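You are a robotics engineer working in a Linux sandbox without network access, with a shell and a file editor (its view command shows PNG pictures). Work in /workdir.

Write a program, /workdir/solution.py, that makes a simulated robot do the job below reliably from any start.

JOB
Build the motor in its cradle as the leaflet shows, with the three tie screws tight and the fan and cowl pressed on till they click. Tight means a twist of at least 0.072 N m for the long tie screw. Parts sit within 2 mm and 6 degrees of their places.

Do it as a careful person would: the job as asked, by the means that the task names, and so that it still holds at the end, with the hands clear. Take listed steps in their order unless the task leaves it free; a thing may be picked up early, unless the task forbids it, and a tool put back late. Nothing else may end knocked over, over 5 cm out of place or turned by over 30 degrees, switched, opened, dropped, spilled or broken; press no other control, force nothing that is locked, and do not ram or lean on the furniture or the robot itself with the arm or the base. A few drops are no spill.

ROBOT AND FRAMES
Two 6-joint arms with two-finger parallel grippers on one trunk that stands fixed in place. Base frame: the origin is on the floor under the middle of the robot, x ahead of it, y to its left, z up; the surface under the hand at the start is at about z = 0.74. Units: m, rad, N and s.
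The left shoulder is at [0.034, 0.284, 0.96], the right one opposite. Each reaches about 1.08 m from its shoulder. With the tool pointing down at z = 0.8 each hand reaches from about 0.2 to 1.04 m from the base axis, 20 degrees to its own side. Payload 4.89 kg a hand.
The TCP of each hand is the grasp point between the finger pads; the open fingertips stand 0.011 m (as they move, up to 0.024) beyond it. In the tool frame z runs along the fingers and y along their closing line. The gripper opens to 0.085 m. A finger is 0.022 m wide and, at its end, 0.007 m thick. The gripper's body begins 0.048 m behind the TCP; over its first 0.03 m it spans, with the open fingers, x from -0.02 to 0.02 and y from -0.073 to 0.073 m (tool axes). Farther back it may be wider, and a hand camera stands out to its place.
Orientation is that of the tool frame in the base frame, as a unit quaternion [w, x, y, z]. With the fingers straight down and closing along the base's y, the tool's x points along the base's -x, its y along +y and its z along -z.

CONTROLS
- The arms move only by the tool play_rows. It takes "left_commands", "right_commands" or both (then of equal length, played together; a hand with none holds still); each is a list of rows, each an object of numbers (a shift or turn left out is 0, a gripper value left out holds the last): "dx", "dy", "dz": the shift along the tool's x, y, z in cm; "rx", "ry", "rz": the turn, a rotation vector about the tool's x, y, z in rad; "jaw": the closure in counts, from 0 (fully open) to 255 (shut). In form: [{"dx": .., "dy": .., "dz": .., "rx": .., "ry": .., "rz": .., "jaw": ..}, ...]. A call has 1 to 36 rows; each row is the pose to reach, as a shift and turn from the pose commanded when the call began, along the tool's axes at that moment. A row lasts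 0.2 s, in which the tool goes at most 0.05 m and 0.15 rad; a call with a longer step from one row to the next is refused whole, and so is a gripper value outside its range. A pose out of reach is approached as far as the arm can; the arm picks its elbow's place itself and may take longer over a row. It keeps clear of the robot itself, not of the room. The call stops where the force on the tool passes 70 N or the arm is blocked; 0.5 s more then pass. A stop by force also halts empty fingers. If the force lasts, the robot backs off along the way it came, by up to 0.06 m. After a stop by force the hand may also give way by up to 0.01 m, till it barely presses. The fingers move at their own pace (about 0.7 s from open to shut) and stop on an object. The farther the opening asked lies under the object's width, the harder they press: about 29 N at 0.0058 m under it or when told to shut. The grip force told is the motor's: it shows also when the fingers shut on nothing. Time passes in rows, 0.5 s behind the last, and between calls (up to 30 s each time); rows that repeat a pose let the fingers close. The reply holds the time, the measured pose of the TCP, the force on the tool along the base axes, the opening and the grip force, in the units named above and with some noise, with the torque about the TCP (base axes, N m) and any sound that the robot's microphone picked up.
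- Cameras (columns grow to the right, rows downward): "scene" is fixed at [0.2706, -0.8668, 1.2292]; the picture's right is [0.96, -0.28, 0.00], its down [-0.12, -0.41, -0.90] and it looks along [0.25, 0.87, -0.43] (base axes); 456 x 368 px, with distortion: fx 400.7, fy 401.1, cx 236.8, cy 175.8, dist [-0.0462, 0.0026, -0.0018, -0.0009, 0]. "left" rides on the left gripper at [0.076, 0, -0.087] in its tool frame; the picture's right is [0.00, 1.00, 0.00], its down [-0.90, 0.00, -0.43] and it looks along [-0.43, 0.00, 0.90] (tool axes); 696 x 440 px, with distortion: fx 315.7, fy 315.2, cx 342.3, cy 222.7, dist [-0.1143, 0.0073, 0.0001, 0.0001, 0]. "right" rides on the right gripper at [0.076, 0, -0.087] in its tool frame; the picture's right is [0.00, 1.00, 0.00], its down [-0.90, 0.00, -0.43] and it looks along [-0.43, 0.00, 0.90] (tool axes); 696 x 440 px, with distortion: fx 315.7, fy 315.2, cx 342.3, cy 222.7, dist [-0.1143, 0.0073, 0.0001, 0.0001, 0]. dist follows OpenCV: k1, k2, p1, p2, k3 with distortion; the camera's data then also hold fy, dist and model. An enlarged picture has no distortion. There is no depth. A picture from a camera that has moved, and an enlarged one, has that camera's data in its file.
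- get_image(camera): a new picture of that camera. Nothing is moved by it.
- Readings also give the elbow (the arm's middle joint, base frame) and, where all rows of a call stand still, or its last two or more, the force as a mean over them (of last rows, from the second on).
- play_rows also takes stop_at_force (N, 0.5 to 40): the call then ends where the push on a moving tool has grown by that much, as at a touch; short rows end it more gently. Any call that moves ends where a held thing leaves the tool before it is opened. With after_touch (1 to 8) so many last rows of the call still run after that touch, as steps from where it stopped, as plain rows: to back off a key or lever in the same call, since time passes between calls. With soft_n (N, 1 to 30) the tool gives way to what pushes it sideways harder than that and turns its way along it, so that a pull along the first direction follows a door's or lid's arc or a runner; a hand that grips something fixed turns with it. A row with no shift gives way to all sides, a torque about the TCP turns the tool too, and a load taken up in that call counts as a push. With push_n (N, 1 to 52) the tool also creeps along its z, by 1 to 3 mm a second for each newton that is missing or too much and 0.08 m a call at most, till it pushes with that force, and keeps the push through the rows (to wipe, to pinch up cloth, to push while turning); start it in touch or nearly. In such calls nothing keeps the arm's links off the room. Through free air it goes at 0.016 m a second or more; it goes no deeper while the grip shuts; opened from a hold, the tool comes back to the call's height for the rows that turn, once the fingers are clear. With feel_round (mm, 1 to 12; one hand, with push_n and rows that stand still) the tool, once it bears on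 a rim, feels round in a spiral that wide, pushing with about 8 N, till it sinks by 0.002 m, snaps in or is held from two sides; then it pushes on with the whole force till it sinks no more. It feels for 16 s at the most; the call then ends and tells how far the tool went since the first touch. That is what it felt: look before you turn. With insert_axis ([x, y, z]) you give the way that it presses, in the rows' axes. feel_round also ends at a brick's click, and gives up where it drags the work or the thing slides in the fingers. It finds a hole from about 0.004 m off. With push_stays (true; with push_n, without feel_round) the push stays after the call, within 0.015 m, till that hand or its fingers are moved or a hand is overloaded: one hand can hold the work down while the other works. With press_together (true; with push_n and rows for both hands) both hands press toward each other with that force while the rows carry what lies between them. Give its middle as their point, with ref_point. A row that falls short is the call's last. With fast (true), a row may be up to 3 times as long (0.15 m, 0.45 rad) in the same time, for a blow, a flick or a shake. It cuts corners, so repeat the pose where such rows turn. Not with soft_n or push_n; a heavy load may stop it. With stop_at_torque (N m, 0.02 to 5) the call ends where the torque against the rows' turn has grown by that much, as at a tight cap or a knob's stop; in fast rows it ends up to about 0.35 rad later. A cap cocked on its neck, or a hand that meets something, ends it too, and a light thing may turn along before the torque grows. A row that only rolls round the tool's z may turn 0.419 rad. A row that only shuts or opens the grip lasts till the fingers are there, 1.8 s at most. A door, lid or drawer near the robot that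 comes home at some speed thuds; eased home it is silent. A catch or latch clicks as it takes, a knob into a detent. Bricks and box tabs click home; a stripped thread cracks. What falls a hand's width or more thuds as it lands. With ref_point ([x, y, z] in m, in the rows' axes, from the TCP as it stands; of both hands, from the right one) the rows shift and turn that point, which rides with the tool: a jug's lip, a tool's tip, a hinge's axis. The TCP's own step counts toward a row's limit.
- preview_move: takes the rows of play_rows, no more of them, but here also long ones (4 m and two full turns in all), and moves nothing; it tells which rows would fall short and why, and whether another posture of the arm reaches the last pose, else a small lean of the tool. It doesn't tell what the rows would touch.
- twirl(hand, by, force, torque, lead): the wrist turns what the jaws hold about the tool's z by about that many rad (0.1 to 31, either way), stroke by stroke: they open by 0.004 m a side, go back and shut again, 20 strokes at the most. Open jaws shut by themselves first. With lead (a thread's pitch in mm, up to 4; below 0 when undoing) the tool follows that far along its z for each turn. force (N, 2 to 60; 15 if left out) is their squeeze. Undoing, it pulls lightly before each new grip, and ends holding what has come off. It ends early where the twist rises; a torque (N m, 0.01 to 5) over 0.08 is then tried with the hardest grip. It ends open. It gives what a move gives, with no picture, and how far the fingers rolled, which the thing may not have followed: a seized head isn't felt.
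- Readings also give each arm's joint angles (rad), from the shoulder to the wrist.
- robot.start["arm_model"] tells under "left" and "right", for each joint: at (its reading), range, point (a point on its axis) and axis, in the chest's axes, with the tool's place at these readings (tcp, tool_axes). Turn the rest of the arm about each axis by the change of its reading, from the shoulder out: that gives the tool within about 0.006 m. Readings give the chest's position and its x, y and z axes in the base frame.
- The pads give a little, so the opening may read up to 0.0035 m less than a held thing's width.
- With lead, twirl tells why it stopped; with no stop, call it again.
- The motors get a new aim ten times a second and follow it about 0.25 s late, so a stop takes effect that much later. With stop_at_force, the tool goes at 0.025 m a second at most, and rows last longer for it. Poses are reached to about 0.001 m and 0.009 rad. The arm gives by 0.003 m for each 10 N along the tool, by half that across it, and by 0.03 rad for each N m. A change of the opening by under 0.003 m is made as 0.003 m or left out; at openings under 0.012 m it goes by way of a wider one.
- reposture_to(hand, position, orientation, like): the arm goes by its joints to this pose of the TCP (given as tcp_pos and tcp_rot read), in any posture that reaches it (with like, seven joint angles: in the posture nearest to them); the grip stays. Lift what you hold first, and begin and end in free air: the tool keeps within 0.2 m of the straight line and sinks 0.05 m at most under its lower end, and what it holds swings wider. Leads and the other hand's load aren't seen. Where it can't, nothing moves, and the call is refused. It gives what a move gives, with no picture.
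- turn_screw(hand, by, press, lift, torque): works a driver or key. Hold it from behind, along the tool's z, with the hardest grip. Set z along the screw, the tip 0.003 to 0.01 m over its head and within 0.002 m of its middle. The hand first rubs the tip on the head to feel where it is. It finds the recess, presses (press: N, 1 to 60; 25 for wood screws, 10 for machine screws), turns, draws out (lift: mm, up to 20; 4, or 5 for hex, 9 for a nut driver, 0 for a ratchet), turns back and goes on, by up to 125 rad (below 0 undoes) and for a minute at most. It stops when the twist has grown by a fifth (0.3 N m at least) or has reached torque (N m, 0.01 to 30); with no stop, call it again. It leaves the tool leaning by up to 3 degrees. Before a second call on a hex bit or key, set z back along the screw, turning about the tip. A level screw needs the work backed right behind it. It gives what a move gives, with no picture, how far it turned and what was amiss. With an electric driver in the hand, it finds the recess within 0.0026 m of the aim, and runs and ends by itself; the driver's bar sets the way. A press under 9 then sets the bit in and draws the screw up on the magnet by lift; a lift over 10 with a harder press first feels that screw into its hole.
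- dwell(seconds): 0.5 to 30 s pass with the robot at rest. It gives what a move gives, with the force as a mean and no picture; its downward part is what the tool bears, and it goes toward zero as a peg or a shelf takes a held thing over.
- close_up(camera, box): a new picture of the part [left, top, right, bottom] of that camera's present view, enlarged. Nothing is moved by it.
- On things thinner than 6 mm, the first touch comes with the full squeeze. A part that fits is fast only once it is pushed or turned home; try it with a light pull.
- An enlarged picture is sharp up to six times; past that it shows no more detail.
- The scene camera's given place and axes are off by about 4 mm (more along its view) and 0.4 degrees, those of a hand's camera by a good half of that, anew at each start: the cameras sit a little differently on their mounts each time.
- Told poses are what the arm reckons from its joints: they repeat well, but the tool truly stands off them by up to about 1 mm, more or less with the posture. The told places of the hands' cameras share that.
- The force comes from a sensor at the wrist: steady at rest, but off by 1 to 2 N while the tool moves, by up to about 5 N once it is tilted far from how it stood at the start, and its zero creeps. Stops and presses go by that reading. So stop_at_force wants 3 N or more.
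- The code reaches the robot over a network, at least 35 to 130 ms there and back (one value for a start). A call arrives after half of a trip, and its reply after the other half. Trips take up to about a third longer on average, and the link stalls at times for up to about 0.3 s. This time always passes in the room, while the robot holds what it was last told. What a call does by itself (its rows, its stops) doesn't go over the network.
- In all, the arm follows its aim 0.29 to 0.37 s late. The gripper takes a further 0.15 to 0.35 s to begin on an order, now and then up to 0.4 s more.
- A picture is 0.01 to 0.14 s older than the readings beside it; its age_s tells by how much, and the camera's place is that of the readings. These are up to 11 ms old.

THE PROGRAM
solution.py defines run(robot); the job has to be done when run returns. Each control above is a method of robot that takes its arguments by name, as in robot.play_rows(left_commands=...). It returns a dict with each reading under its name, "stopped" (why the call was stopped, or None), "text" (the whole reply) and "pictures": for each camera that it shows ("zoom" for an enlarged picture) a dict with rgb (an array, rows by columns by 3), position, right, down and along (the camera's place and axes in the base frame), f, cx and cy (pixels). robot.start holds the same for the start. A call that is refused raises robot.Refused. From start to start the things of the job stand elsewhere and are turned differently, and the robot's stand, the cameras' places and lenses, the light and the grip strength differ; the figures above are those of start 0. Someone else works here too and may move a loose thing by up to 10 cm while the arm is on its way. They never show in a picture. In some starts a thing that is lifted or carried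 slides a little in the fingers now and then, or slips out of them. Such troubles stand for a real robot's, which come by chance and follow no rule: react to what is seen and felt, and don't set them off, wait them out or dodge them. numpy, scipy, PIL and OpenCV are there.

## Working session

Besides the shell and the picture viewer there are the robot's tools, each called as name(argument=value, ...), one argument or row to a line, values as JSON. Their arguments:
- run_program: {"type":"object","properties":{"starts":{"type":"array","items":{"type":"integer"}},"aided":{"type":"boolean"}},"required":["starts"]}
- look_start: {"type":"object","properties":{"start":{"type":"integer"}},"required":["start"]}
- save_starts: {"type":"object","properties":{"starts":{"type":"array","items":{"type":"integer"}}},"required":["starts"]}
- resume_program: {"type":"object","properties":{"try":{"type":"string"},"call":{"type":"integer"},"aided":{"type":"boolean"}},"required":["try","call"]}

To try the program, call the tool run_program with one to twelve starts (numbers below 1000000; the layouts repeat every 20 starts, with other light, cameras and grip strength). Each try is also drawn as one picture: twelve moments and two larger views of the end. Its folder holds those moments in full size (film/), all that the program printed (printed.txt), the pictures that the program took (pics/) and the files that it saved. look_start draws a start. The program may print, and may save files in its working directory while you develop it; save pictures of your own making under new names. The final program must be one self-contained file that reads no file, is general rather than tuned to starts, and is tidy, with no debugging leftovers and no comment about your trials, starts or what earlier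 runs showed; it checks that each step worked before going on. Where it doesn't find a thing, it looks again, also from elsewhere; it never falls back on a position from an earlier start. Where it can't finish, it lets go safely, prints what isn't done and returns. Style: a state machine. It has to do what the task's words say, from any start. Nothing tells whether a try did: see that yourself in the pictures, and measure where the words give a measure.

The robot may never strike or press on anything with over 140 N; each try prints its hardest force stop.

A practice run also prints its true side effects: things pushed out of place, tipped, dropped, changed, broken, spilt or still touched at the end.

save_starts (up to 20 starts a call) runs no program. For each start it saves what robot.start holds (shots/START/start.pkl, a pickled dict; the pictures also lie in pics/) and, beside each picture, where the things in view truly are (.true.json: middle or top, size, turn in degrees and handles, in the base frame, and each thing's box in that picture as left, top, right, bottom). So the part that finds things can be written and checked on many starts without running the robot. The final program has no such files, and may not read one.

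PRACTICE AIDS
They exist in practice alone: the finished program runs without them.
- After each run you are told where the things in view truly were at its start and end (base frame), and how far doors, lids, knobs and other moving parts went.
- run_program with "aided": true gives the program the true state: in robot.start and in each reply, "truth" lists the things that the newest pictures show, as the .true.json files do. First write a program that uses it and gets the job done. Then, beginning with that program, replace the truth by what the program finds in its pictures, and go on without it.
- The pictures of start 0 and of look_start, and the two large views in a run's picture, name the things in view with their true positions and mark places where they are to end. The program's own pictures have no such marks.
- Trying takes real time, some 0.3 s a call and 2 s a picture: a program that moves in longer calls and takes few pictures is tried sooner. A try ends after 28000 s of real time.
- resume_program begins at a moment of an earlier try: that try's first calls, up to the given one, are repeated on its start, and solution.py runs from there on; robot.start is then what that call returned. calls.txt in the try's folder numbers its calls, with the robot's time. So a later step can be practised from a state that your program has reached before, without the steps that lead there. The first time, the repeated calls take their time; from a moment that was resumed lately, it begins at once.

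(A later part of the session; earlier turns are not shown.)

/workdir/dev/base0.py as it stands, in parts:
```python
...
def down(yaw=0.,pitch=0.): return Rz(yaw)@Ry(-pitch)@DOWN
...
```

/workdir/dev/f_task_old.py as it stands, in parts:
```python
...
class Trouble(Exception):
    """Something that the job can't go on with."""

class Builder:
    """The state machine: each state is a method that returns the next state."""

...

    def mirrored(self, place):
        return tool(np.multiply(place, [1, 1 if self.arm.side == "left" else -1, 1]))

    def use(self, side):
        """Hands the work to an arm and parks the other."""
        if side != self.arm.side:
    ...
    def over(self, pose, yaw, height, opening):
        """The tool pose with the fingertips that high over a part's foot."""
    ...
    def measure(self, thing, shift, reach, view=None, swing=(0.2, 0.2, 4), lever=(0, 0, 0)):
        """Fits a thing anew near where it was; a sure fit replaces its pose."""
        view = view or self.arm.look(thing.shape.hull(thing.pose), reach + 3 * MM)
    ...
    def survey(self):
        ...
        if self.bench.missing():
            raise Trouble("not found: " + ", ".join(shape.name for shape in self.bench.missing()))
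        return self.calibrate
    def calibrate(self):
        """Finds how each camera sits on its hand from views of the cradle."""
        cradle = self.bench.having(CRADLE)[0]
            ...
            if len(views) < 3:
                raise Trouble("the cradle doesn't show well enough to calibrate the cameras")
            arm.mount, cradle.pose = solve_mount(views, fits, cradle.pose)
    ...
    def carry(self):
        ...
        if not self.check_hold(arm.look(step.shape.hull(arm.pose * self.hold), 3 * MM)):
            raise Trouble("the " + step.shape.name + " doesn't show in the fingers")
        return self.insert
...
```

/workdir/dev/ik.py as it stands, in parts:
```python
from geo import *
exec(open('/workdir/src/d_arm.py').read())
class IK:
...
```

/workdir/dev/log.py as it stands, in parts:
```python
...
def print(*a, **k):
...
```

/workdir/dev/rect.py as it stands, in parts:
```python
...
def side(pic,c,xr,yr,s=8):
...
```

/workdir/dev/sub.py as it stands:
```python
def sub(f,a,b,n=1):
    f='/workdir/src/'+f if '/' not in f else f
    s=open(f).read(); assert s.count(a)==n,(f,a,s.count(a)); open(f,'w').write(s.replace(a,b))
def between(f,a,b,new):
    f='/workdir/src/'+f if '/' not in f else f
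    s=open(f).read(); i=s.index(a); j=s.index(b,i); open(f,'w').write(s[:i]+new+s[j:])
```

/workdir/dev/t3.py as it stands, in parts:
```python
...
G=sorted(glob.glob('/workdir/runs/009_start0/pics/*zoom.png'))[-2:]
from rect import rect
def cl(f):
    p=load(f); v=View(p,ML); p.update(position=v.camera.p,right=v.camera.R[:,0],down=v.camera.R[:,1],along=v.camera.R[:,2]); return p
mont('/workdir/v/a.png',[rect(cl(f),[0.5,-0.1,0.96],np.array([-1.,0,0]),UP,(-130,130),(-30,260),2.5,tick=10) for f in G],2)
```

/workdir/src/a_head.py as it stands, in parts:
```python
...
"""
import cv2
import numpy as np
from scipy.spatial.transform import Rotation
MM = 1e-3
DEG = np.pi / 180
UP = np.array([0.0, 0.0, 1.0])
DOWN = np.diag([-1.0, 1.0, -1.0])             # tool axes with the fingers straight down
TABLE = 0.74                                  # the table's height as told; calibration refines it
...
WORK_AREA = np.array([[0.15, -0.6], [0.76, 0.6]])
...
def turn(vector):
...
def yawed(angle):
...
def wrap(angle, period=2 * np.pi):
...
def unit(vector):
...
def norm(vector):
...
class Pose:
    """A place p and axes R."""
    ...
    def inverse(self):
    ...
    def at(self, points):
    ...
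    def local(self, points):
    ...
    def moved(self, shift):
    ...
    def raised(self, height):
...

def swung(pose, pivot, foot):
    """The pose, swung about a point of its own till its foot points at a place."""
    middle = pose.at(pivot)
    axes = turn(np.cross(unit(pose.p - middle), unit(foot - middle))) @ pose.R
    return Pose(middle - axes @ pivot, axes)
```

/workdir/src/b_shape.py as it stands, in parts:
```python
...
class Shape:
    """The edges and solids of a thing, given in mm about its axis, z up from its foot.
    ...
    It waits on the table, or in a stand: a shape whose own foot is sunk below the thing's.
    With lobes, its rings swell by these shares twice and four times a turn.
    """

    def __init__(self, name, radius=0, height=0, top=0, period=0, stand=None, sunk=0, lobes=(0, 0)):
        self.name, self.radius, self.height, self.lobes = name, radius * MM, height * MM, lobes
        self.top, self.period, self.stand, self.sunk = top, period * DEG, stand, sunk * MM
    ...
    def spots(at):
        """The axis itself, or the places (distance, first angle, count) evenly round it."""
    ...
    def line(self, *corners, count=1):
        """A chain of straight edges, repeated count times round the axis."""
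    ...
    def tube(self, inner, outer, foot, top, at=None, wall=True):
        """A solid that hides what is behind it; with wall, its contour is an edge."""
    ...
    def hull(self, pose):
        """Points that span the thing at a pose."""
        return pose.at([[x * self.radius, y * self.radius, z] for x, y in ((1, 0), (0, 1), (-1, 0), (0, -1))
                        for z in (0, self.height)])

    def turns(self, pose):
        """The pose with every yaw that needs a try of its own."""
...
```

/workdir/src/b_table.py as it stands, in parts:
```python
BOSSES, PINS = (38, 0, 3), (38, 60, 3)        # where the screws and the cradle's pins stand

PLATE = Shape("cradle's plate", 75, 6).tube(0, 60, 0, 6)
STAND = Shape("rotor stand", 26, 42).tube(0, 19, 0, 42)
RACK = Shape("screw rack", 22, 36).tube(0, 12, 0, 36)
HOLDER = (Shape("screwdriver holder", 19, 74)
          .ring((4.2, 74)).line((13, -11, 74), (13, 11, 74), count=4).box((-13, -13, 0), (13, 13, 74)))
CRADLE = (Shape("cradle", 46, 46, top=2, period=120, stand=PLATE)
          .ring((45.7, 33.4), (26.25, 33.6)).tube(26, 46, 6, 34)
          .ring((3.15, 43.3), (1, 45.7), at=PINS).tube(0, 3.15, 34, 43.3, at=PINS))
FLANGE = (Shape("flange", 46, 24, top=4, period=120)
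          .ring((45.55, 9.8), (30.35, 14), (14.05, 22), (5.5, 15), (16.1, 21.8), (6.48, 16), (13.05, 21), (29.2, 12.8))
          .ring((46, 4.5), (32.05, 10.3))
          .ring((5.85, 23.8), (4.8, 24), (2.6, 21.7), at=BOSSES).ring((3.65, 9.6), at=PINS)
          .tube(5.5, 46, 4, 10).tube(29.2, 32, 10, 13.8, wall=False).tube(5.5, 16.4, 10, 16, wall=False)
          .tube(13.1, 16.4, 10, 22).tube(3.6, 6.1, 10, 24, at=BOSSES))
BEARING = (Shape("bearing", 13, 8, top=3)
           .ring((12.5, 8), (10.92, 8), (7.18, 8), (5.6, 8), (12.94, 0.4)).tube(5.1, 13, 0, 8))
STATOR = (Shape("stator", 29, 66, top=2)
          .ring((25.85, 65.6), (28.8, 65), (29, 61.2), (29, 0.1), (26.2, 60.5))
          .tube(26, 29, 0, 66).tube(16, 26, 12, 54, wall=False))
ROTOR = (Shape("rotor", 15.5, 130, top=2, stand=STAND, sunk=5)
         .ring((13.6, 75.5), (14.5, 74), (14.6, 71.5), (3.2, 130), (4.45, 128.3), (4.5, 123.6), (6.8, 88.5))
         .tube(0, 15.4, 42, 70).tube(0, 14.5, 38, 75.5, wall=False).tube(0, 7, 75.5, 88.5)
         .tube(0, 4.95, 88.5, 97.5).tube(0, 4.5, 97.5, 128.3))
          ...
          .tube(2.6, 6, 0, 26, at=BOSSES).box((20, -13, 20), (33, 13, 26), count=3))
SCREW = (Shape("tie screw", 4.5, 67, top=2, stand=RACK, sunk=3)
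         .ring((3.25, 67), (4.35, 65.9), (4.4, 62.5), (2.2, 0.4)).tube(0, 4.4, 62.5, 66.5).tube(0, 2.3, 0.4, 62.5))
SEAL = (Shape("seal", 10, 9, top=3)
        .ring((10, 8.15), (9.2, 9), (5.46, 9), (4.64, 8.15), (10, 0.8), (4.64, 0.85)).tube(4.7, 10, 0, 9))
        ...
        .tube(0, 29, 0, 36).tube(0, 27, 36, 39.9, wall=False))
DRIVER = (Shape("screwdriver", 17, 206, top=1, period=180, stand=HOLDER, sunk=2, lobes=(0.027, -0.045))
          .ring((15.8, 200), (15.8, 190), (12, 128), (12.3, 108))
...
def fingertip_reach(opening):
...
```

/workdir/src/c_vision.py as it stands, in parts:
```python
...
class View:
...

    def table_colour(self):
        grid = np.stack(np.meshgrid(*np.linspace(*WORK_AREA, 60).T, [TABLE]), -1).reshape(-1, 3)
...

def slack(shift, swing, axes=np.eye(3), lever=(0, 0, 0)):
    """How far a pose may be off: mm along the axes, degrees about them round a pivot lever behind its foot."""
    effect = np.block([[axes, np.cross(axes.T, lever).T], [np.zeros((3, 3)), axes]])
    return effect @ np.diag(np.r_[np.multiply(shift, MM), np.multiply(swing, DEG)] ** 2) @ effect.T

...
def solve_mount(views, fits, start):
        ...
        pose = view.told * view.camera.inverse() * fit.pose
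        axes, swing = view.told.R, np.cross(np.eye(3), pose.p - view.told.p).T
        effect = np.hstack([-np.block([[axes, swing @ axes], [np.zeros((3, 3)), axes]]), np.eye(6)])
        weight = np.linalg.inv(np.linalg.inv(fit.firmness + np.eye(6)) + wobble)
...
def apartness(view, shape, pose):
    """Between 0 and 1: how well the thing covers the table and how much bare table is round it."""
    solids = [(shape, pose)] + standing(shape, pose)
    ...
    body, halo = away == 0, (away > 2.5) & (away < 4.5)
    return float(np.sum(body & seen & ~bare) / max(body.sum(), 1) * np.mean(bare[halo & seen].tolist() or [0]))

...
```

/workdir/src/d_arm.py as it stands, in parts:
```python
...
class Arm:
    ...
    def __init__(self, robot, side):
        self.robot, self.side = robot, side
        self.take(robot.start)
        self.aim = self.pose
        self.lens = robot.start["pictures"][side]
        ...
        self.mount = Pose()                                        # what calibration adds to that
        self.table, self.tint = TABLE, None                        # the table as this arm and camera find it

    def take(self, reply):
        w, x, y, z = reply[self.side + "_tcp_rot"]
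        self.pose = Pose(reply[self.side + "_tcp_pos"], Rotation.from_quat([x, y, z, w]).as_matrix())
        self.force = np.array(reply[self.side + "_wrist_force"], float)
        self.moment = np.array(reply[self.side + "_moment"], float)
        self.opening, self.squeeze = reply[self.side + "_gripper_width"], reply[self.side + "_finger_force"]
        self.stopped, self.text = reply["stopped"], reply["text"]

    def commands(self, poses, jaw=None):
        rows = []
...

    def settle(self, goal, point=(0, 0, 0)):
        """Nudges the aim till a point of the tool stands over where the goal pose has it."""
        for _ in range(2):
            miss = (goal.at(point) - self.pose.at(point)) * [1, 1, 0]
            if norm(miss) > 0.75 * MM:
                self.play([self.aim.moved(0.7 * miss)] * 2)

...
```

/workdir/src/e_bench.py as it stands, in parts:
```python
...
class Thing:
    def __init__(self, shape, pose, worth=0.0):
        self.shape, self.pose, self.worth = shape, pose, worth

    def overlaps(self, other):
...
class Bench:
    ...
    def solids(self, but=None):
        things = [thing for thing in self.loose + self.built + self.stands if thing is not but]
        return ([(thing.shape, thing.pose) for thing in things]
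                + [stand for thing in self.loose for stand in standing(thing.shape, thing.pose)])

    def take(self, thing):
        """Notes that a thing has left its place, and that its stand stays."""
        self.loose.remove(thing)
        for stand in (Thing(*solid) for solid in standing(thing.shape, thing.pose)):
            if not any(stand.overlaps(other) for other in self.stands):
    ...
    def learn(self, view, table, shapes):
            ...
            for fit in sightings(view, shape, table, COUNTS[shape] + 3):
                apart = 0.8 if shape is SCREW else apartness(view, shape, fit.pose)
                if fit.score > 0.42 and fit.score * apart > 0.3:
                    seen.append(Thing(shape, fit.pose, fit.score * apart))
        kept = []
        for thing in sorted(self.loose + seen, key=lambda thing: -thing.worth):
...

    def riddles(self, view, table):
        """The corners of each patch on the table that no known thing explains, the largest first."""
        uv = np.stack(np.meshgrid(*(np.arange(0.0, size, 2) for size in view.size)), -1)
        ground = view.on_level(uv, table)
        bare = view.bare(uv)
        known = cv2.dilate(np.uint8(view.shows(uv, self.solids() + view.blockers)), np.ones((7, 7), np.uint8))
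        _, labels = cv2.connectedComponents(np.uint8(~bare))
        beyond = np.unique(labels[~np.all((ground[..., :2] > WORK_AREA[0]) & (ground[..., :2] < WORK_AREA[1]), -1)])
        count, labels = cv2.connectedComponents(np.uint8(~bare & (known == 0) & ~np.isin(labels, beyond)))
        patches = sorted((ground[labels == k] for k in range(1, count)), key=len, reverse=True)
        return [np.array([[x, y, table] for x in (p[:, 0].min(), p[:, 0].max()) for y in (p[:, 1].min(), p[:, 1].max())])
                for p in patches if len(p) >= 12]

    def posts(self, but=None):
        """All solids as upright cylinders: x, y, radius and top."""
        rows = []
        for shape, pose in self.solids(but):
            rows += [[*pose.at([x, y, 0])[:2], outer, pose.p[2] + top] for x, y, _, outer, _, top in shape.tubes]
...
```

View /workdir/v/a.png

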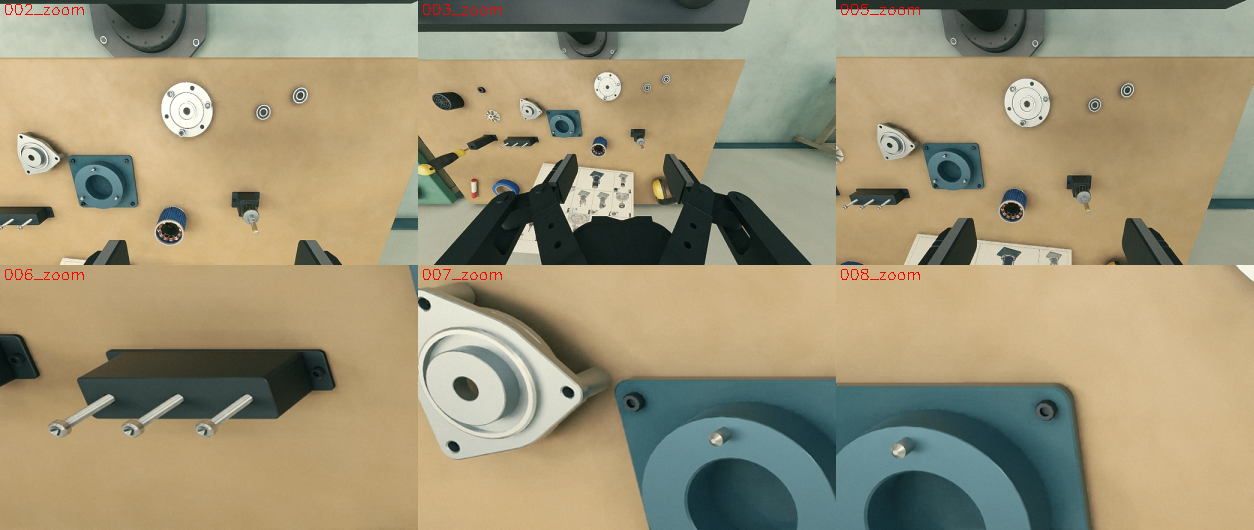

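```bash
cd /workdir; cp -r src dev/src_032; cd dev; python3 - <<'E'
from sub import *
# ---- head
sub('a_head.py','''def swung(pose, pivot, foot):
    """The pose, swung about a point of its own till its foot points at a place."""
    middle = pose.at(pivot)
    axes = turn(np.cross(unit(pose.p - middle), unit(foot - middle))) @ pose.R
    return Pose(middle - axes @ pivot, axes)
''','''def swing(start, end):
    """The shortest turn from one direction to another."""
    axis = np.cross(start, end)
    return turn(unit(axis) * np.arctan2(norm(axis), start @ end))


def swung(pose, pivot, axis):
    """The pose, swung about a point of its own till its z runs along an axis."""
    axes = swing(pose.R[:, 2], axis) @ pose.R
    return Pose(pose.at(pivot) - axes @ pivot, axes)


def arch(heights):
    """The lowest curve over the heights that bends only downward."""
    places = np.arange(len(heights))
    return np.max([np.interp(places, [a, b], heights[[a, b]], 0, 0) for a in places for b in places[a:]], axis=0)
''')
# ---- shape
sub('b_shape.py','''    With lobes, its rings swell by these shares twice and four times a turn.
''','''    With lobes, its rings swell by these shares twice and four times a turn.
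    A fit of it can be trusted from the score sure on.  A reversible one is the same upside down.
''')
sub('b_shape.py','''stand=None, sunk=0, lobes=(0, 0)):
''','''stand=None, sunk=0, lobes=(0, 0), sure=0.4,
                 reversible=False):
        self.sure, self.reversible = sure, reversible
''')
sub('b_shape.py','''        return pose.at([[x * self.radius, y * self.radius, z] for x, y in ((1, 0), (0, 1), (-1, 0), (0, -1))
                        for z in (0, self.height)])
''','''        return pose.at([[x, y, z] for x, y in self.spots((self.radius, 0, 12))
                        for z in np.linspace(0, self.height, 2 + int(self.height / 0.03))])
''')
# ---- table
sub('b_table.py','''PLATE = Shape("cradle's plate", 75, 6).tube(0, 60, 0, 6)''','''PLATE = (Shape("cradle's plate", 75, 6)
         .tube(0, 53, 0, 6).tube(0, 16, 0, 6, at=(53, 45, 4)).tube(0, 4.5, 6, 11, at=(61, 45, 4)))''')
sub('b_table.py','Shape("screwdriver holder", 19, 74)','Shape("screwdriver holder", 19, 74, sure=0.3)')
sub('b_table.py','Shape("bearing", 13, 8, top=3)','Shape("bearing", 13, 8, top=3, reversible=True)')
sub('b_table.py','Shape("seal", 10, 9, top=3)','Shape("seal", 10, 9, top=3, reversible=True)')
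sub('b_table.py','stand=STAND, sunk=5)','stand=STAND, sunk=5, sure=0.3)')
sub('b_table.py','stand=RACK, sunk=3)','stand=RACK, sunk=3, sure=0.3)')
sub('b_table.py','lobes=(0.027, -0.045))','lobes=(0.027, -0.045),\n                sure=0.35)')
sub('b_table.py','.tube(0, 2.3, 0.4, 62.5))','.tube(0, 2.4, 0.4, 62.5))')
# ---- vision
sub('c_vision.py','''    """Between 0 and 1: how well the thing covers the table and how much bare table is round it."""''','''    """Two shares: how well the thing covers the table, and how much bare table is round it."""''')
sub('c_vision.py','''    return float(np.sum(body & seen & ~bare) / max(body.sum(), 1) * np.mean(bare[halo & seen].tolist() or [0]))''',
'''    return np.sum(body & seen & ~bare) / max(body.sum(), 1), np.mean(bare[halo & seen].tolist() or [0])''')
sub('c_vision.py','''def slack(shift, swing, axes=np.eye(3), lever=(0, 0, 0)):''','''def slack(shift, angles, axes=np.eye(3), lever=(0, 0, 0)):''')
sub('c_vision.py','np.multiply(swing, DEG)','np.multiply(angles, DEG)')
sub('c_vision.py','''        axes, swing = view.told.R, np.cross(np.eye(3), pose.p - view.told.p).T
        effect = np.hstack([-np.block([[axes, swing @ axes],''','''        axes, lever = view.told.R, np.cross(np.eye(3), pose.p - view.told.p).T
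        effect = np.hstack([-np.block([[axes, lever @ axes],''')
# ---- arm
sub('d_arm.py','''        self.take(robot.start)
''','''        self.clicks = 0                                            # how many it has heard
        self.take(robot.start)
''')
sub('d_arm.py','''        self.table, self.tint = TABLE, None                        # the table as this arm and camera find it
''','''        self.table, self.tint = TABLE, None                        # the table as this arm and camera find it
        self.middles = []                                          # how far aside the camera has seen held parts
''')
sub('d_arm.py','''        self.force = np.array(reply[self.side + "_wrist_force"], float)
        self.moment = np.array(reply[self.side + "_moment"], float)
''','')
sub('d_arm.py','''        self.stopped, self.text = reply["stopped"], reply["text"]
''','''        self.stopped = reply["stopped"]
        self.clicks += bool(re.search("heard:.*(snap|click)", reply["text"]))
''')
sub('a_head.py','import cv2\n','import re\n\nimport cv2\n')
sub('d_arm.py','''        for _ in range(2):
            miss = (goal.at(point) - self.pose.at(point)) * [1, 1, 0]
            if norm(miss) > 0.75 * MM:
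''','''        for _ in range(3):
            miss = (goal.at(point) - self.pose.at(point)) * [1, 1, 0]
            if norm(miss) > within:
''')
sub('d_arm.py','def settle(self, goal, point=(0, 0, 0)):','def settle(self, goal, point=(0, 0, 0), within=0.75 * MM):')
# ---- bench
sub('e_bench.py','''    def __init__(self, shape, pose, worth=0.0):
        self.shape, self.pose, self.worth = shape, pose, worth
''','''    """A shape at a pose.  One that is astray neither stands on the table nor waits in its stand."""

    def __init__(self, shape, pose, worth=0.0, astray=False):
        self.shape, self.pose, self.worth, self.astray = shape, pose, worth, astray

    def stand(self):
        return [] if self.astray else standing(self.shape, self.pose)
''')
sub('e_bench.py','''        return ([(thing.shape, thing.pose) for thing in things]
                + [stand for thing in self.loose for stand in standing(thing.shape, thing.pose)])
''','''        return [(thing.shape, thing.pose) for thing in things] + sum((thing.stand() for thing in self.loose), [])
''')
sub('e_bench.py','for solid in standing(thing.shape, thing.pose)):','for solid in thing.stand()):')
sub('e_bench.py','''                apart = 0.8 if shape is SCREW else apartness(view, shape, fit.pose)
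                if fit.score > 0.42 and fit.score * apart > 0.3:
                    seen.append(Thing(shape, fit.pose, fit.score * apart))
''','''                cover, apart = apartness(view, shape, fit.pose)
                worth = fit.score * cover * (0.85 * cover if shape is SCREW else apart)
                if fit.score > 0.42 and worth > 0.3:
                    seen.append(Thing(shape, fit.pose, worth))
''')
sub('e_bench.py','''    def take(self, thing):
        """Notes that a thing has left its place, and that its stand stays."""
        self.loose.remove(thing)
''','''    def forget(self, thing):
        self.loose, self.built = ([other for other in things if other is not thing] for things in (self.loose, self.built))

    def take(self, thing):
        """Notes that a thing has left its place, and that its stand stays."""
        self.forget(thing)
''')
between('e_bench.py','    def riddles','    def posts','''    def riddles(self, view, table):
        """Which pixels show something on the table that no known thing explains."""
        uv = view.pixels()
        ground, solid = view.on_level(uv, table)[..., :2], ~view.bare(uv)
        known = np.uint8(view.shows(uv[::2, ::2], self.solids() + view.blockers))
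        known = cv2.resize(cv2.dilate(known, np.ones((5, 5), np.uint8)), tuple(view.size)) > 0
        _, labels = cv2.connectedComponents(np.uint8(solid))
        beyond = np.unique(labels[~np.all((ground > WORK_AREA[0]) & (ground < WORK_AREA[1]), -1)])
        return solid & ~known & ~np.isin(labels, beyond)

    def landing(self, view, pixel, table):
        """Where the ray through a pixel first meets a known thing or the table."""
        points = np.array([view.on_level(pixel, level) for level in table + np.arange(160, -1, -2) * MM])
        inside = np.maximum(*gaps(points, self.posts())).min(1, initial=1.0) < 0
        return points[inside.argmax()] if inside.any() else points[-1]

''')
sub('c_vision.py','''    def table_colour(self):''','''    def pixels(self):
        return np.stack(np.meshgrid(*(np.arange(float(size)) for size in self.size)), -1)

    def table_colour(self):''')
open('/workdir/src/c_vision.py','a').write('''

def patches(mask, count=4):
    """The largest connected parts of a mask, each as a mask."""
    total, labels = cv2.connectedComponents(cv2.dilate(np.uint8(mask), np.ones((5, 5), np.uint8)))
    parts = sorted((mask & (labels == k) for k in range(1, total)), key=np.sum, reverse=True)
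    return [part for part in parts[:count] if part.sum() >= 40]


def corners(mask):
    """The pixels at the corners of the box round a mask."""
    rows, columns = np.nonzero(mask)
    return np.array([[x, y] for x in (columns.min(), columns.max()) for y in (rows.min(), rows.max())])
''')
E
cat > /workdir/src/f_task.py <<'E'

# ---------------------------------------------------------------------- steps

class Grasp:
    """Where the fingers take a part.  Lengths are given in mm, angles in degrees.

    width, height: the width that is gripped, and the height on the part that the fingertips aim at.
    yaws: the first hand yaw against the part that suits the fingers, and how it repeats.
    spare, pinch: how much wider than the part the fingers open, and how much narrower they are told to shut.
    """

    def __init__(self, width, height, yaws=(0, 0), spare=14, pinch=9):
        self.width, self.point, self.yaws = width * MM, UP * height * MM, np.multiply(yaws, DEG)
        self.opening, self.shut = (width + spare) * MM, max(width - pinch, 0) * MM


class Step:
    """How one part is taken and set.  Lengths are given in mm.

    top, side: the grasp from above, and the one across the part for when it has fallen over.
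    base, spot: the thing that it is aimed at, and the place on that.
    seat, lead: the height of its foot over the table when set, and how much higher it first meets its base.
    short, drop: how far over its seat it may be let go, and the height over its seat that it is lowered to.
    press: the opening and the force with which the fingertips push it home; clicks: it clicks as it gets there.
    """

    def __init__(self, shape, top, side, base, seat, lead, short=2, drop=-8, spot=(0, 0), press=None, clicks=False):
        self.shape, self.top, self.side, self.base = shape, top, side, base
        self.seat, self.lead, self.short, self.drop = np.array([seat, lead, short, drop]) * MM
        self.spot, self.press, self.clicks = np.array([*spot, 0]) * MM, press, clicks


STEPS = [
    Step(FLANGE, Grasp(32.8, 14.8, (0, 60), spare=10), None, CRADLE, 31, 11),
    Step(BEARING, Grasp(26, 2.5), Grasp(26, 4), FLANGE, 47, 6, short=5.5, press=(13, 25)),
    Step(STATOR, Grasp(58, 38), Grasp(58, 20), FLANGE, 41, 14),
    Step(ROTOR, Grasp(9, 99), Grasp(31, 56), STATOR, 15.3, 92),
    Step(BEARING, Grasp(26, 2.5), Grasp(26, 4), ROTOR, 103.8, 42, short=12, press=(13, 25)),
    Step(SHIELD, Grasp(34.4, 31), None, ROTOR, 87, 39),
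    *(Step(SCREW, Grasp(8.8, 47), Grasp(5, 28), SHIELD, 54.5, 59, short=36, drop=27, spot=spot, press=(0, 4))
      for spot in Shape.spots(BOSSES)),
    Step(DRIVER, Grasp(30, 149, (0, 90), pinch=30), Grasp(24, 122), HOLDER, 2, 72, short=4),
    Step(SEAL, Grasp(20, 2, pinch=2.5), Grasp(20, 4.5, pinch=2.5), ROTOR, 124, 22, short=20.5, press=(13, 12)),
    Step(FAN, Grasp(46, 2, (22.5, 45)), Grasp(46, 4, (22.5, 45)), ROTOR, 133.7, 12, short=6, press=(13, 30),
         clicks=True),
    Step(COWL, Grasp(58, 14), Grasp(58, 12), SHIELD, 113, 34, short=6, press=(0, 30), clicks=True),
]
SCREW_STEPS = [step for step in STEPS if step.shape is SCREW]

# Places of the left hand; those of the right are mirrored.
LOOKOUTS = [(0.36, 0.24, 1.12), (0.45, 0.2, 1.14), (0.4, 0.38, 1.1), (0.4, 0.08, 1.1)]
PARK = (0.38, 0.58, 1.12)
HANDOVER, HANDOVER_YAW = (0.35, 0.15, 0.99), 68 * DEG

CALIBRATION = [(0.26, 0, 0, 0), (0.2, 0, 12, 0), (0.21, 90, 30, 0), (0.21, -90, 10, 0), (0.23, 130, 35, 0),
               (0.24, 45, 55, 30), (0.22, 0, 35, 0)]    # distance, yaw, slant and pitch of the views of the cradle
LEANS = np.array([0, -12, 12, -20, 20, -30, 30]) * DEG  # for a part too near the arm's base for an upright hand
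FALLEN_OVER = 50 * DEG                                  # a part tilted by more is taken across and handed over
RUN_DOWN = 5.5 * MM                                     # the driver's tip in a screw that is home, under a loose one's top
TWIST = 0.12                                            # N m, well over what counts as tight
SETBACKS = 14                                           # how many one step may have


class Trouble(Exception):
    """Something that the job can't go on with."""


class Builder:
    """The state machine: each state is a method that returns the next state."""

    def __init__(self, robot):
        self.robot = robot
        self.arms = {side: Arm(robot, side) for side in ("left", "right")}
        self.arm = self.arms["left"]                     # the arm in work; the other is parked, or is the giver
        self.bench = Bench()
        self.todo = list(STEPS)
        self.slack_screws = list(SCREW_STEPS)
        self.thing = None                                # the part in work
        self.picker = self.grasp = self.approach = None  # the arm that takes it, and how: the hand's yaw and lean
        self.hold = None                                 # its pose in the tool frame while it is held
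        self.giver = None                                # the arm that holds it out to the other
        self.before = None                               # the arm, its pose and its view of the motor without the part
        self.setbacks = self.misses = self.clicks = 0

    def run(self):
        state = self.survey
        try:
            while state:
                state = state()
        except (Trouble, self.robot.Refused) as trouble:
            self.give_up(trouble)

    @property
    def step(self):
        return self.todo[0]

    def again(self, state, why):
        """Counts a setback and goes on with the state that mends it."""
        why = f"the {self.step.shape.name} {why}"
        self.setbacks += 1
        if self.setbacks > SETBACKS:
            raise Trouble(why)
        print(why + "; trying again")
        return state

    def lost(self):
        return self.again(self.search, "has slipped out of the fingers")

    # ------------------------------------------------------------ moving about

    def other(self, arm):
        return self.arms["right" if arm.side == "left" else "left"]

    def use(self, arm):
        """Hands the work to an arm and parks the other."""
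        if arm is not self.arm:
            self.travel(self.arm.mirrored(PARK))
            self.arm = arm

    def travel(self, goal, opening=None):
        """Goes to the goal in an arch as high as the things on the way need.  Returns whether it got there."""
        arm, posts = self.arm, self.bench.posts(self.thing if self.hold else None)
        body = underside(max(arm.opening, opening or 0))
        if self.hold:
            body = np.vstack([body, self.thing.shape.hull(self.hold)])
        poses, lifts = [arm.aim] + arm.line(arm.aim, goal, 0.015), []
        for pose in poses:
            beside, above = gaps(pose.at(body), posts)
            lifts.append(max((18 if self.hold else 10) * MM - above[beside < 15 * MM].min(initial=1.0), 0))
        lifts = arch(np.array(lifts))
        bends = np.nonzero(np.r_[1, np.diff(lifts, 2) < -1e-5, 1])[0]
        return arm.move(*(poses[k].raised(lifts[k]) for k in bends), goal,
                        jaw=None if opening is None else jaw_count(opening))

    def measure(self, thing, shift, reach, angles=(0.2, 0.2, 4), sure=1.0):
        """Fits a thing anew near where it was; a sure fit replaces its pose."""
        shape = thing.shape
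        view = self.arm.look(shape.hull(thing.pose), reach + 3 * MM)
        if self.hold:
            view.blockers.append((self.thing.shape, self.held()))
        if self.giver:
            view.blockers.append((fingers(self.giver.opening), self.giver.pose))
        spread = slack(shift, angles, thing.pose.R, -shape.middle if thing.astray else np.zeros(3))
        variants = shape.turns(thing.pose) if reach > 10 * MM else None
        fit = match(view, shape, thing.pose, spread, self.bench.solids(thing), reach, variants)
        if fit.score > shape.sure * sure:
            thing.pose = fit.pose
        return fit.score > shape.sure * sure

    # ------------------------------------------------------- getting to know it

    def scan(self, shapes):
        """Looks for waiting things from where the hand is: widely first, then closely at what is left unexplained."""
        arm, bench = self.arm, self.bench
        wide = arm.picture([110, 0, 574, 293])
        bench.learn(wide, arm.table, [shape for shape in shapes if shape not in (SCREW, DRIVER)])
        if set(shapes) & set(bench.missing()):
            bench.learn(arm.overview(), arm.table, [shape for shape in bench.missing() if shape is not SCREW])
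        for patch in patches(bench.riddles(wide, arm.table)):
            if set(shapes) & set(bench.missing()):
                bench.learn(arm.look(wide.on_level(corners(patch), arm.table), 10 * MM), arm.table, bench.missing())

    def lookouts(self):
        """Goes from one place with a view of the table to the next."""
        for place in LOOKOUTS:
            for arm in (self.arm, self.other(self.arm)):
                self.use(arm)
                self.travel(arm.mirrored(place), 0.085)
                yield

    def survey(self):
        for _ in self.lookouts():
            self.scan(self.bench.missing())
            if not self.bench.missing():
                return self.calibrate
        raise Trouble("not found: " + ", ".join(shape.name for shape in self.bench.missing()))

    def calibrate(self):
        """Finds how each camera sits on its hand from views of the cradle."""
        cradle = self.bench.having(CRADLE)[0]
        for arm in (self.arms["right"], self.arms["left"]):
            self.use(arm)
            views = []
            for distance, yaw, slant, pitch in CALIBRATION:
                angles = np.array([-yaw * arm.sign, slant, pitch]) * DEG
                pose = arm.viewpoint(cradle.pose.at(UP * 0.034), distance, *angles)
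                if clearance(pose.at(underside(arm.opening)), self.bench.posts()) > 12 * MM and self.travel(pose):
                    views.append(arm.look(CRADLE.hull(cradle.pose), 8 * MM))
            arm.mount, cradle.pose, agreeing = calibrated(views, CRADLE, Pose([*cradle.pose.p[:2], TABLE], cradle.pose.R))
            if agreeing < 3:
                raise Trouble("the cradle doesn't show well enough to calibrate the cameras")
            arm.table = cradle.pose.p[2]
        self.bench.forget(cradle)
        self.bench.built.append(cradle)
        self.bench.stands.append(Thing(PLATE, cradle.pose))
        return self.choose

    # ---------------------------------------------------- finding a lost part

    def search(self):
        """Looks for a part that is gone: in what has changed about the motor, then all over the table."""
        shape, last = self.thing.shape, self.thing.pose.p
        self.hold = None
        self.bench.forget(self.thing)
        self.travel(self.arm.aim.raised(0.06), 0.085)
        self.dismiss_giver()
        for _ in self.lookouts():
            self.scan([shape])
            if shape not in self.bench.missing():
                return self.choose
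        raise Trouble(f"the {shape.name} isn't to be found")

    # ---------------------------------------------------------- taking a part

    def choose(self):
        """Settles which part is next, and with which hand and how it can be taken."""
        if not self.todo:
            return self.finish
        step = self.step
        thing = self.thing = self.bench.having(step.shape)[0]
        if thing.astray and self.in_place(step.short if step.press else 2 * MM):
            return self.settle_in
        self.grasp = step.top if thing.pose.tilt < FALLEN_OVER else step.side
        for arm in sorted(self.arms.values(), key=lambda arm: -arm.sign * thing.pose.p[1]):
            if not thing.astray:
                thing.pose.p[2] = arm.table + step.shape.sunk
            for self.approach in self.approaches() if self.grasp else ():
                hand = self.grip_pose()[0]
                if arm.reaches(hand.raised(0.2), hand.moved([-10 * MM, 0, 0])):
                    self.picker = arm
                    return self.sight
        raise Trouble(f"the {step.shape.name} lies where no hand can take it")

    def approaches(self):
        """For each lean of the hand the yaw that leaves most room and turns the wrist least."""
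        pose = self.thing.pose
        yaws, upright = np.arange(-5, 6) * 15 * DEG, 0
        if self.grasp is self.step.side:
            upright = np.clip(pose.tilt - np.pi / 2, -30 * DEG, 30 * DEG)
            if pose.tilt < np.pi - FALLEN_OVER:
                yaws = wrap(np.arctan2(-pose.R[1, 2], -pose.R[0, 2]) + np.array([0, -10, 10]) * DEG)
        for lean in upright + LEANS:
            rooms = [min(self.grip_pose((yaw, lean))[1], 12 * MM) - abs(wrap(yaw - np.median(yaws))) * MM for yaw in yaws]
            yield yaws[np.argmax(rooms)], lean

    def grip_pose(self, approach=None):
        """The hand's pose on the part, as deep as there is room for; and how much room the fingers have there."""
        grasp, pose, (yaw, lean) = self.grasp, self.thing.pose, approach or self.approach
        first, period = grasp.yaws
        if period:
            yaw += wrap(pose.yaw + first - yaw, period)
        axes, beyond = tool(pose.p, yaw, lean).R, 10 * MM
        play = beyond - 1.5 * MM
        if grasp is self.step.top:
            axes, beyond = swing(UP, pose.R[:, 2]) @ axes, 0
            play = self.thing.shape.height - grasp.point[2] - 3 * MM
        posts, body = self.bench.posts(self.thing), underside(grasp.opening)
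        for back in np.arange(0, play, 0.5 * MM):
            hand = Pose(pose.at(grasp.point), axes) * Pose(UP * (beyond - back - fingertip_reach(grasp.width)))
            points = hand.at(body)
            room = clearance(points, posts)
            if room > 0.7 * MM and hand.at(underside(grasp.width))[:, 2].min() > self.arm.table + 0.7 * MM:
                return hand, room - back
        return hand, room - play - 10 * MM

    def sight(self):
        """Measures what the part is to go on, with the hand that will bring it and at the yaw that it will have."""
        step, hand = self.step, self.grip_pose()[0]
        self.use(self.picker if self.grasp is step.top else self.other(self.picker))
        arm, base = self.arm, self.bench.topmost(SHIELD if step.shape is DRIVER else step.base)
        keyed = step.shape.period and self.grasp is step.top and step.shape is not DRIVER
        yaw = heading(self.hand_for(0, hand.inverse() * self.thing.pose)) if keyed else 0
        self.travel(arm.viewpoint(self.bench.topmost(CRADLE).pose.at(UP * 0.034), 0.27, yaw, 12 * DEG), 0.085)
        self.measure(base, (1, 1, 0.3), 4 * MM, (0.5, 0.5, 1))
        self.before = arm, arm.aim, arm.overview()
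        self.use(self.picker)
        return self.locate

    def locate(self):
        """Measures the part from over it, first from afar and then from just before the grip."""
        thing, grasp = self.thing, self.grasp
        top = thing.shape.hull(thing.pose)[:, 2].max() - thing.pose.at(grasp.point)[2] + 10 * MM
        far = max(top + 20 * MM, self.arm.table + 85 * MM - thing.pose.at(grasp.point)[2])
        for height, shift, reach in ((far, 3, 14 * MM), (top + 4 * MM, 2, 4 * MM)):
            self.travel(self.grip_pose()[0] * Pose(-UP * height), grasp.opening)
            found = (self.measure(thing, (shift, shift, 1), reach / 2, (1, 1, 4)) if thing.astray
                     else self.measure(thing, (shift, shift, 0.3), reach))
            if not found and not self.giver:
                return self.again(self.search, "isn't where it was")
        return self.grip

    def grip(self):
        arm, grasp, thing = self.arm, self.grasp, self.thing
        goal = self.grip_pose()[0]
        above = goal * Pose(UP * goal.local(arm.aim.p)[2])
        arm.move(above)
        if not arm.move(goal, step=0.005, stop_at_force=6):
            if norm(arm.pose.p - goal.p) > 3 * MM:
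                arm.move(above)
                return self.again(self.offer if self.giver else self.search, "is in the fingers' way")
            goal = goal * Pose(UP * (goal.local(arm.pose.p)[2] - 0.7 * MM))
            arm.move(goal)
        arm.settle(goal)
        arm.grip(grasp.shut)
        if not self.gripping():
            arm.grip(grasp.opening)
            arm.move(above)
            return self.again(self.offer if self.giver else self.search, "didn't come between the fingers")
        hold = arm.pose.inverse() * thing.pose
        hold = swung(hold, grasp.point, hold.R[:, 2] * [1, 0, 1])
        hold.p[1] += np.mean(arm.middles or [0]) - hold.at(grasp.point)[1]
        self.dismiss_giver()
        self.hold, self.misses, stand = hold, 0, thing.stand()
        self.bench.take(thing)
        arm.move(arm.aim.raised(sum(shape.height for shape, _ in stand) + 12 * MM), step=0.01)
        if grasp is self.step.side:
            return self.present
        return self.set_down if self.approach[1] else self.aim_driver if thing.shape is DRIVER else self.carry

    def gripping(self, arm=None, grasp=None):
        arm, grasp = arm or self.arm, grasp or self.grasp
        return abs(arm.opening - grasp.width + 1.5 * MM) < 3 * MM and arm.squeeze > 2

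    def held(self):
        return self.arm.pose * self.hold

    def check_hold(self):
        """Measures how the part sits in the fingers, where it may have slid down.  Returns whether it shows there."""
        arm, shape, guess = self.arm, self.thing.shape, self.held()
        view = arm.look(np.vstack([shape.hull(guess), shape.hull(guess.raised(-8 * MM))]), 3 * MM)
        pivot = UP * min(self.grasp.point[2] + 18 * MM, (self.grasp.point[2] + shape.height) / 2)
        spread = slack((1, 0.6, 0.7), (0.3, 1.5, 3), arm.pose.R, -guess.R @ pivot)
        swings = [swung(guess, pivot, turn(arm.pose.R[:, 1] * angle * DEG) @ guess.R[:, 2])
                  for angle in ((-3, -1.5, 0, 1.5, 3) if shape is DRIVER else (0,))]
        slides = [Pose(pose.p - UP * slide * MM, pose.R @ yawed(angle * DEG)) for pose in swings
                  for slide in range(-2, 19, 2) for angle in ((-4, 0, 4) if shape.period else (0,))]
        still, slid = (match(view, shape, guess, spread, reach=2.5 * MM, variants=poses, tries=4)
                       for poses in (swings, slides))
        fit = slid if slid.score > still.score + 0.05 else still
        if fit.score > shape.sure:
            self.hold = arm.pose.inverse() * fit.pose
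            if self.grasp is self.step.top:
                arm.middles.append(self.hold.at(pivot)[1])
        return fit.score > shape.sure

    def lower(self, depth, force=None):
        """Goes down till the part meets more than the fingers can push without sliding on it."""
        self.arm.move(self.arm.aim.raised(-depth), step=0.0015, stop_at_force=force or max(0.38 * self.arm.squeeze, 4))
        self.arm.rest()

    def let_go(self):
        self.thing.pose, self.hold = self.held(), None
        self.arm.grip(self.grasp.opening)

    def over_free_place(self, axes):
        """Brings the part, turned to these axes, close over a free place of the table that the hand reaches upright."""
        arm, shape = self.arm, self.thing.shape
        hull = shape.hull(Pose(R=axes))
        middle, room = hull.mean(0), np.ptp(hull[:, :2], axis=0).max() / 2 + 25 * MM
        for place in self.bench.free_places(self.held().p, room)[:40]:
            foot = np.array([*place, arm.table])
            if arm.reaches(tool(foot + UP * 0.2), tool(foot + [-25 * MM, 0, 20 * MM])):
                shift = [-middle[0], -middle[1], 20 * MM - hull[:, 2].min()]
                return self.travel(Pose(foot + shift, axes) * self.hold.inverse())
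        raise Trouble(f"there is no place to put the {shape.name} down")

    def set_down(self):
        """Stands the part on the table, to take it anew."""
        arm, thing = self.arm, self.thing
        if self.over_free_place(yawed(self.held().yaw)):
            self.lower(28 * MM)
        if not self.gripping():
            return self.lost()
        if self.held().p[2] > arm.table + 18 * MM:
            return self.again(self.set_down, "doesn't come down on the table")
        self.let_go()
        thing.pose, thing.astray = Pose(thing.pose.p, yawed(thing.pose.yaw)), False
        self.bench.loose.insert(0, thing)
        arm.move(arm.aim.raised(thing.shape.height + 15 * MM - self.grasp.point[2]))
        return self.choose

    # ------------------------------------------- handing a fallen part over

    def present(self):
        """Turns the hand till the part that lay is upright, where the other hand can take it from above."""
        arm, axis = self.arm, self.hold.R[:, 2]
        pitch = -np.arctan2(axis[0], axis[2]) % (2 * np.pi) - np.pi
        pitch = -abs(np.arctan2(-axis[0], -axis[2]))
        place = arm.mirrored(HANDOVER).p + UP * 0.27 * max(-np.cos(pitch), 0)
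        yaw = HANDOVER_YAW * arm.sign
        arrived = self.travel(tool(place, yaw)) and arm.move(tool(place, yaw, pitch))
        if not self.gripping():
            return self.lost()
        if not arrived:
            return self.again(self.present, "didn't get to the other hand")
        self.check_hold()
        self.thing.pose, self.hold = self.held(), None
        self.giver, self.arm = arm, self.other(arm)
        return self.offer

    def offer(self):
        """Plans the other hand's grip, with its fingers across the giver's."""
        self.giver.rest()
        if not self.gripping(self.giver, self.step.side):
            return self.lost()
        self.grasp, self.approach = self.step.top, ((HANDOVER_YAW - np.pi / 2) * self.giver.sign, 0)
        return self.locate

    def dismiss_giver(self):
        """The hand that held the part out lets go, draws back and parks."""
        if self.giver:
            giver, self.giver = self.giver, None
            giver.grip(self.step.side.opening)
            giver.move(giver.aim * Pose(-UP * 0.07), step=0.02)
            giver.move(giver.aim * Pose(-UP * 0.05), tool(giver.mirrored(PARK).p, heading(giver.aim)), giver.mirrored(PARK))

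    # --------------------------------------------------------- setting a part

    def place(self):
        """The pose that the part is to have, but for a yaw that it may differ by."""
        step, base = self.step, self.bench.topmost(self.step.base)
        mouth = min(self.arm.table + step.seat + step.lead - base.pose.p[2], base.shape.height)
        keyed = self.bench.topmost({SHIELD: FLANGE, DRIVER: HOLDER}.get(step.shape, CRADLE))
        return Pose([*base.pose.at(step.spot + UP * mouth)[:2], self.arm.table + step.seat], yawed(keyed.pose.yaw))

    def in_place(self, short):
        """Whether the part is at its place, or at most that far over it."""
        shape, pose, place = self.step.shape, self.thing.pose, self.place()
        off = pose.at(shape.middle) - place.at(shape.middle)
        turned = abs(wrap(pose.yaw - place.yaw, shape.period)) if shape.period and shape is not DRIVER else 0
        return norm(off[:2]) < 3 * MM and -3 * MM < off[2] < short and max(pose.tilt, turned) < 6 * DEG

    def hand_for(self, height, hold=None):
        """The hand's pose that holds the part upright over its place, that high over its seat."""
        shape, place, hold = self.step.shape, self.place(), hold or self.hold
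        yaw = -heading(hold.inverse())
        if shape.period:
            yaw = yaw if self.thing.astray else self.thing.pose.yaw
            yaw += wrap(place.yaw - yaw, shape.period)
        return Pose(place.p + UP * height, yawed(yaw)) * hold.inverse()

    def carry(self):
        """Brings the part over its place and measures how it sits in the fingers."""
        step = self.step
        arrived = self.travel(self.hand_for(step.lead + 20 * MM))
        if not self.gripping():
            return self.lost()
        if not arrived:
            return self.again(self.carry, "didn't get to its place")
        if step.shape is not SCREW:
            self.check_hold()
        if self.misses or step.shape is DRIVER:
            self.measure(self.bench.topmost(step.base), (1, 1, 0.3), 3 * MM, (0.2, 0.2, 1))
        return self.insert

    def insert(self):
        """Lowers the part by feel.  After a miss it tries again, farther and farther round the aim."""
        arm, step = self.arm, self.step
        aside = yawed(2.4 * self.misses)[:, 0] * 0.8 * MM * np.sqrt(self.misses)
        start = self.hand_for(step.lead + 12 * MM).moved(aside)
        arm.move(start, step=0.01)
        arm.settle(start, self.hold.p, (0.35 if step.shape is SCREW else 0.6) * MM)
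        self.clicks = arm.clicks
        self.lower(step.lead + 12 * MM - step.drop, 4 if step.shape is SCREW else None)
        if not self.gripping():
            return self.lost()
        if self.held().p[2] - self.place().p[2] > step.short and arm.clicks == self.clicks:
            arm.move(start, step=0.01)
            self.misses += 1
            return self.again(self.set_down if self.misses == 4 and not step.shape.stand else self.carry, "doesn't go in")
        self.let_go()
        return self.settle_in

    def settle_in(self):
        """Notes the part as part of the motor, or the driver as back in its holder."""
        thing = self.thing
        self.bench.forget(thing)
        (self.bench.loose if thing.shape is DRIVER else self.bench.built).append(thing)
        if thing.shape is SCREW:
            thing.pose = self.place()
        thing.astray = False
        return self.press if self.step.press else self.check

    def press(self):
        """Pushes the part home with the fingertips, and feels how high it sits then."""
        arm, step, thing = self.arm, self.step, self.thing
        opening, force = step.press[0] * MM, step.press[1]
        start = fingertips(thing.pose.at(UP * (thing.shape.height + 6 * MM)), opening, heading(arm.aim))
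        if norm((arm.aim.p - start.p)[:2]) > 5 * MM:
            self.travel(start.raised(15 * MM))
        arm.move(start.raised(max(arm.aim.p[2] - start.p[2], 0)))
        arm.grip(opening)
        for harder in (1, 1.5):
            arm.move(start)
            arm.move(start.raised(self.place().p[2] - thing.pose.p[2] - 10 * MM - harder * force * 0.3 * MM),
                     step=0.001, stop_at_force=harder * force)
            arm.rest()
            high = arm.pose.p[2] - fingertip_reach(arm.opening) - thing.shape.height - self.place().p[2]
            silent = step.clicks and arm.clicks == self.clicks
            if -3 * MM < high < (2.5 if not silent else 0.8 if harder > 1 else -3) * MM:
                return self.check
        return self.again(self.search, "doesn't sit home")

    def check(self):
        """Draws the hand back and looks whether the part sits at its place."""
        arm, step, thing = self.arm, self.step, self.thing
        thing.pose.p[2] = arm.table + step.seat
        clear = fingertips(thing.pose.at(UP * (max(thing.shape.height, 30 * MM) + 25 * MM)), 0, heading(arm.aim))
        arm.move(arm.aim.raised(max(clear.p[2] - arm.aim.p[2], 0)))
        self.travel(clear, 0.07)
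        if step.shape is not SCREW and not (self.measure(thing, (2, 2, 1), 6 * MM, sure=0.75) and self.in_place(4 * MM)):
            return self.again(self.search, "doesn't show at its place")
        if step.shape is not DRIVER or not self.slack_screws:
            self.todo.pop(0)
            self.setbacks = 0
        return self.choose

    # ------------------------------------------------------------ the screws

    def over_screw(self, height):
        """The upright hand's pose with the driver's tip that high over the top of a loose screw."""
        step = self.slack_screws[0]
        head = self.bench.topmost(SHIELD).pose.at(step.spot + UP * 26 * MM)
        head[2] = self.arm.table + step.seat + SCREW.height + height
        return tool(head - DOWN @ self.hold.p)

    def aim_driver(self):
        """Holds the driver over the next screw and measures its tip; one that sits askew goes back to be taken anew."""
        arm = self.arm
        if not self.slack_screws:
            return self.carry
        arrived = self.travel(self.over_screw(24 * MM))
        if not self.gripping():
            return self.lost()
        if not arrived:
            return self.again(self.aim_driver, "didn't get to the screw")
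        if not self.check_hold():
            return self.again(self.carry, "doesn't show in the fingers")
        slid = self.hold.p[2] - self.grasp.point[2] - fingertip_reach(arm.opening)
        askew = norm(self.hold.p[:2]) > 7 * MM or slid > 12 * MM
        return self.again(self.carry, "sits askew in the fingers") if askew else self.tighten

    def tighten(self):
        """Turns a screw till the twist rises.  A screw counts as tight once it takes the twist without turning."""
        arm, start = self.arm, self.over_screw(12 * MM)
        arm.move(start.raised(arm.aim.p[2] - start.p[2]), start, step=0.015)
        arm.settle(start, self.hold.p)
        arm.move(arm.aim.raised(-27 * MM), step=0.001, stop_at_force=4)
        touched = arm.stopped and self.over_screw(0).p[2] - arm.pose.p[2] < 11 * MM
        arm.move(arm.aim.raised(6 * MM))
        turned = 0
        for _ in range(5 if touched and self.gripping() else 0):
            turned += arm.turn_screw(by=60, press=10, lift=4, torque=TWIST)
            if arm.stopped:
                break
        sunk = self.over_screw(0).p[2] - arm.pose.p[2]
        twisted = "twist has grown" in (arm.stopped or "")
        arm.move(arm.aim.raised(sunk + 15 * MM), step=0.005)
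        screw = self.slack_screws.pop(0)
        if turned > 1.5:
            self.slack_screws += [other for other in SCREW_STEPS if other not in [screw, *self.slack_screws]]
        if turned > 1.5 or not (twisted and RUN_DOWN < sunk < 3 * RUN_DOWN):
            self.slack_screws.append(screw)
        return self.aim_driver if turned > 1.5 or screw not in self.slack_screws else self.again(self.aim_driver, "didn't get the screw tight")

    # -------------------------------------------------------------- the ends

    def finish(self):
        self.travel(self.arm.mirrored(PARK))
        print("The motor is built.")

    def give_up(self, trouble):
        print(f"Stopped: {trouble}. Not done: " + ", ".join(step.shape.name for step in self.todo))


def run(robot):
    Builder(robot).run()
E
python3 - <<'E'
from sub import *
sub('f_task.py','''        pitch = -np.arctan2(axis[0], axis[2]) % (2 * np.pi) - np.pi
''','')
sub('d_arm.py','''        self.robot, self.side = robot, side
''','''        self.robot, self.side, self.sign = robot, side, 1 if side == "left" else -1
''')
sub('d_arm.py','''    def commands(self''','''    def mirrored(self, place):
        """The upright hand's pose at a place that is given for the left arm."""
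        return tool(np.multiply(place, [1, self.sign, 1]))

    def commands(self''')
E
cd /workdir; dev/build.sh; python3 -m pyflakes solution.py 2>/dev/null || python3 -c "import solution"
```

```text
(no output)
```

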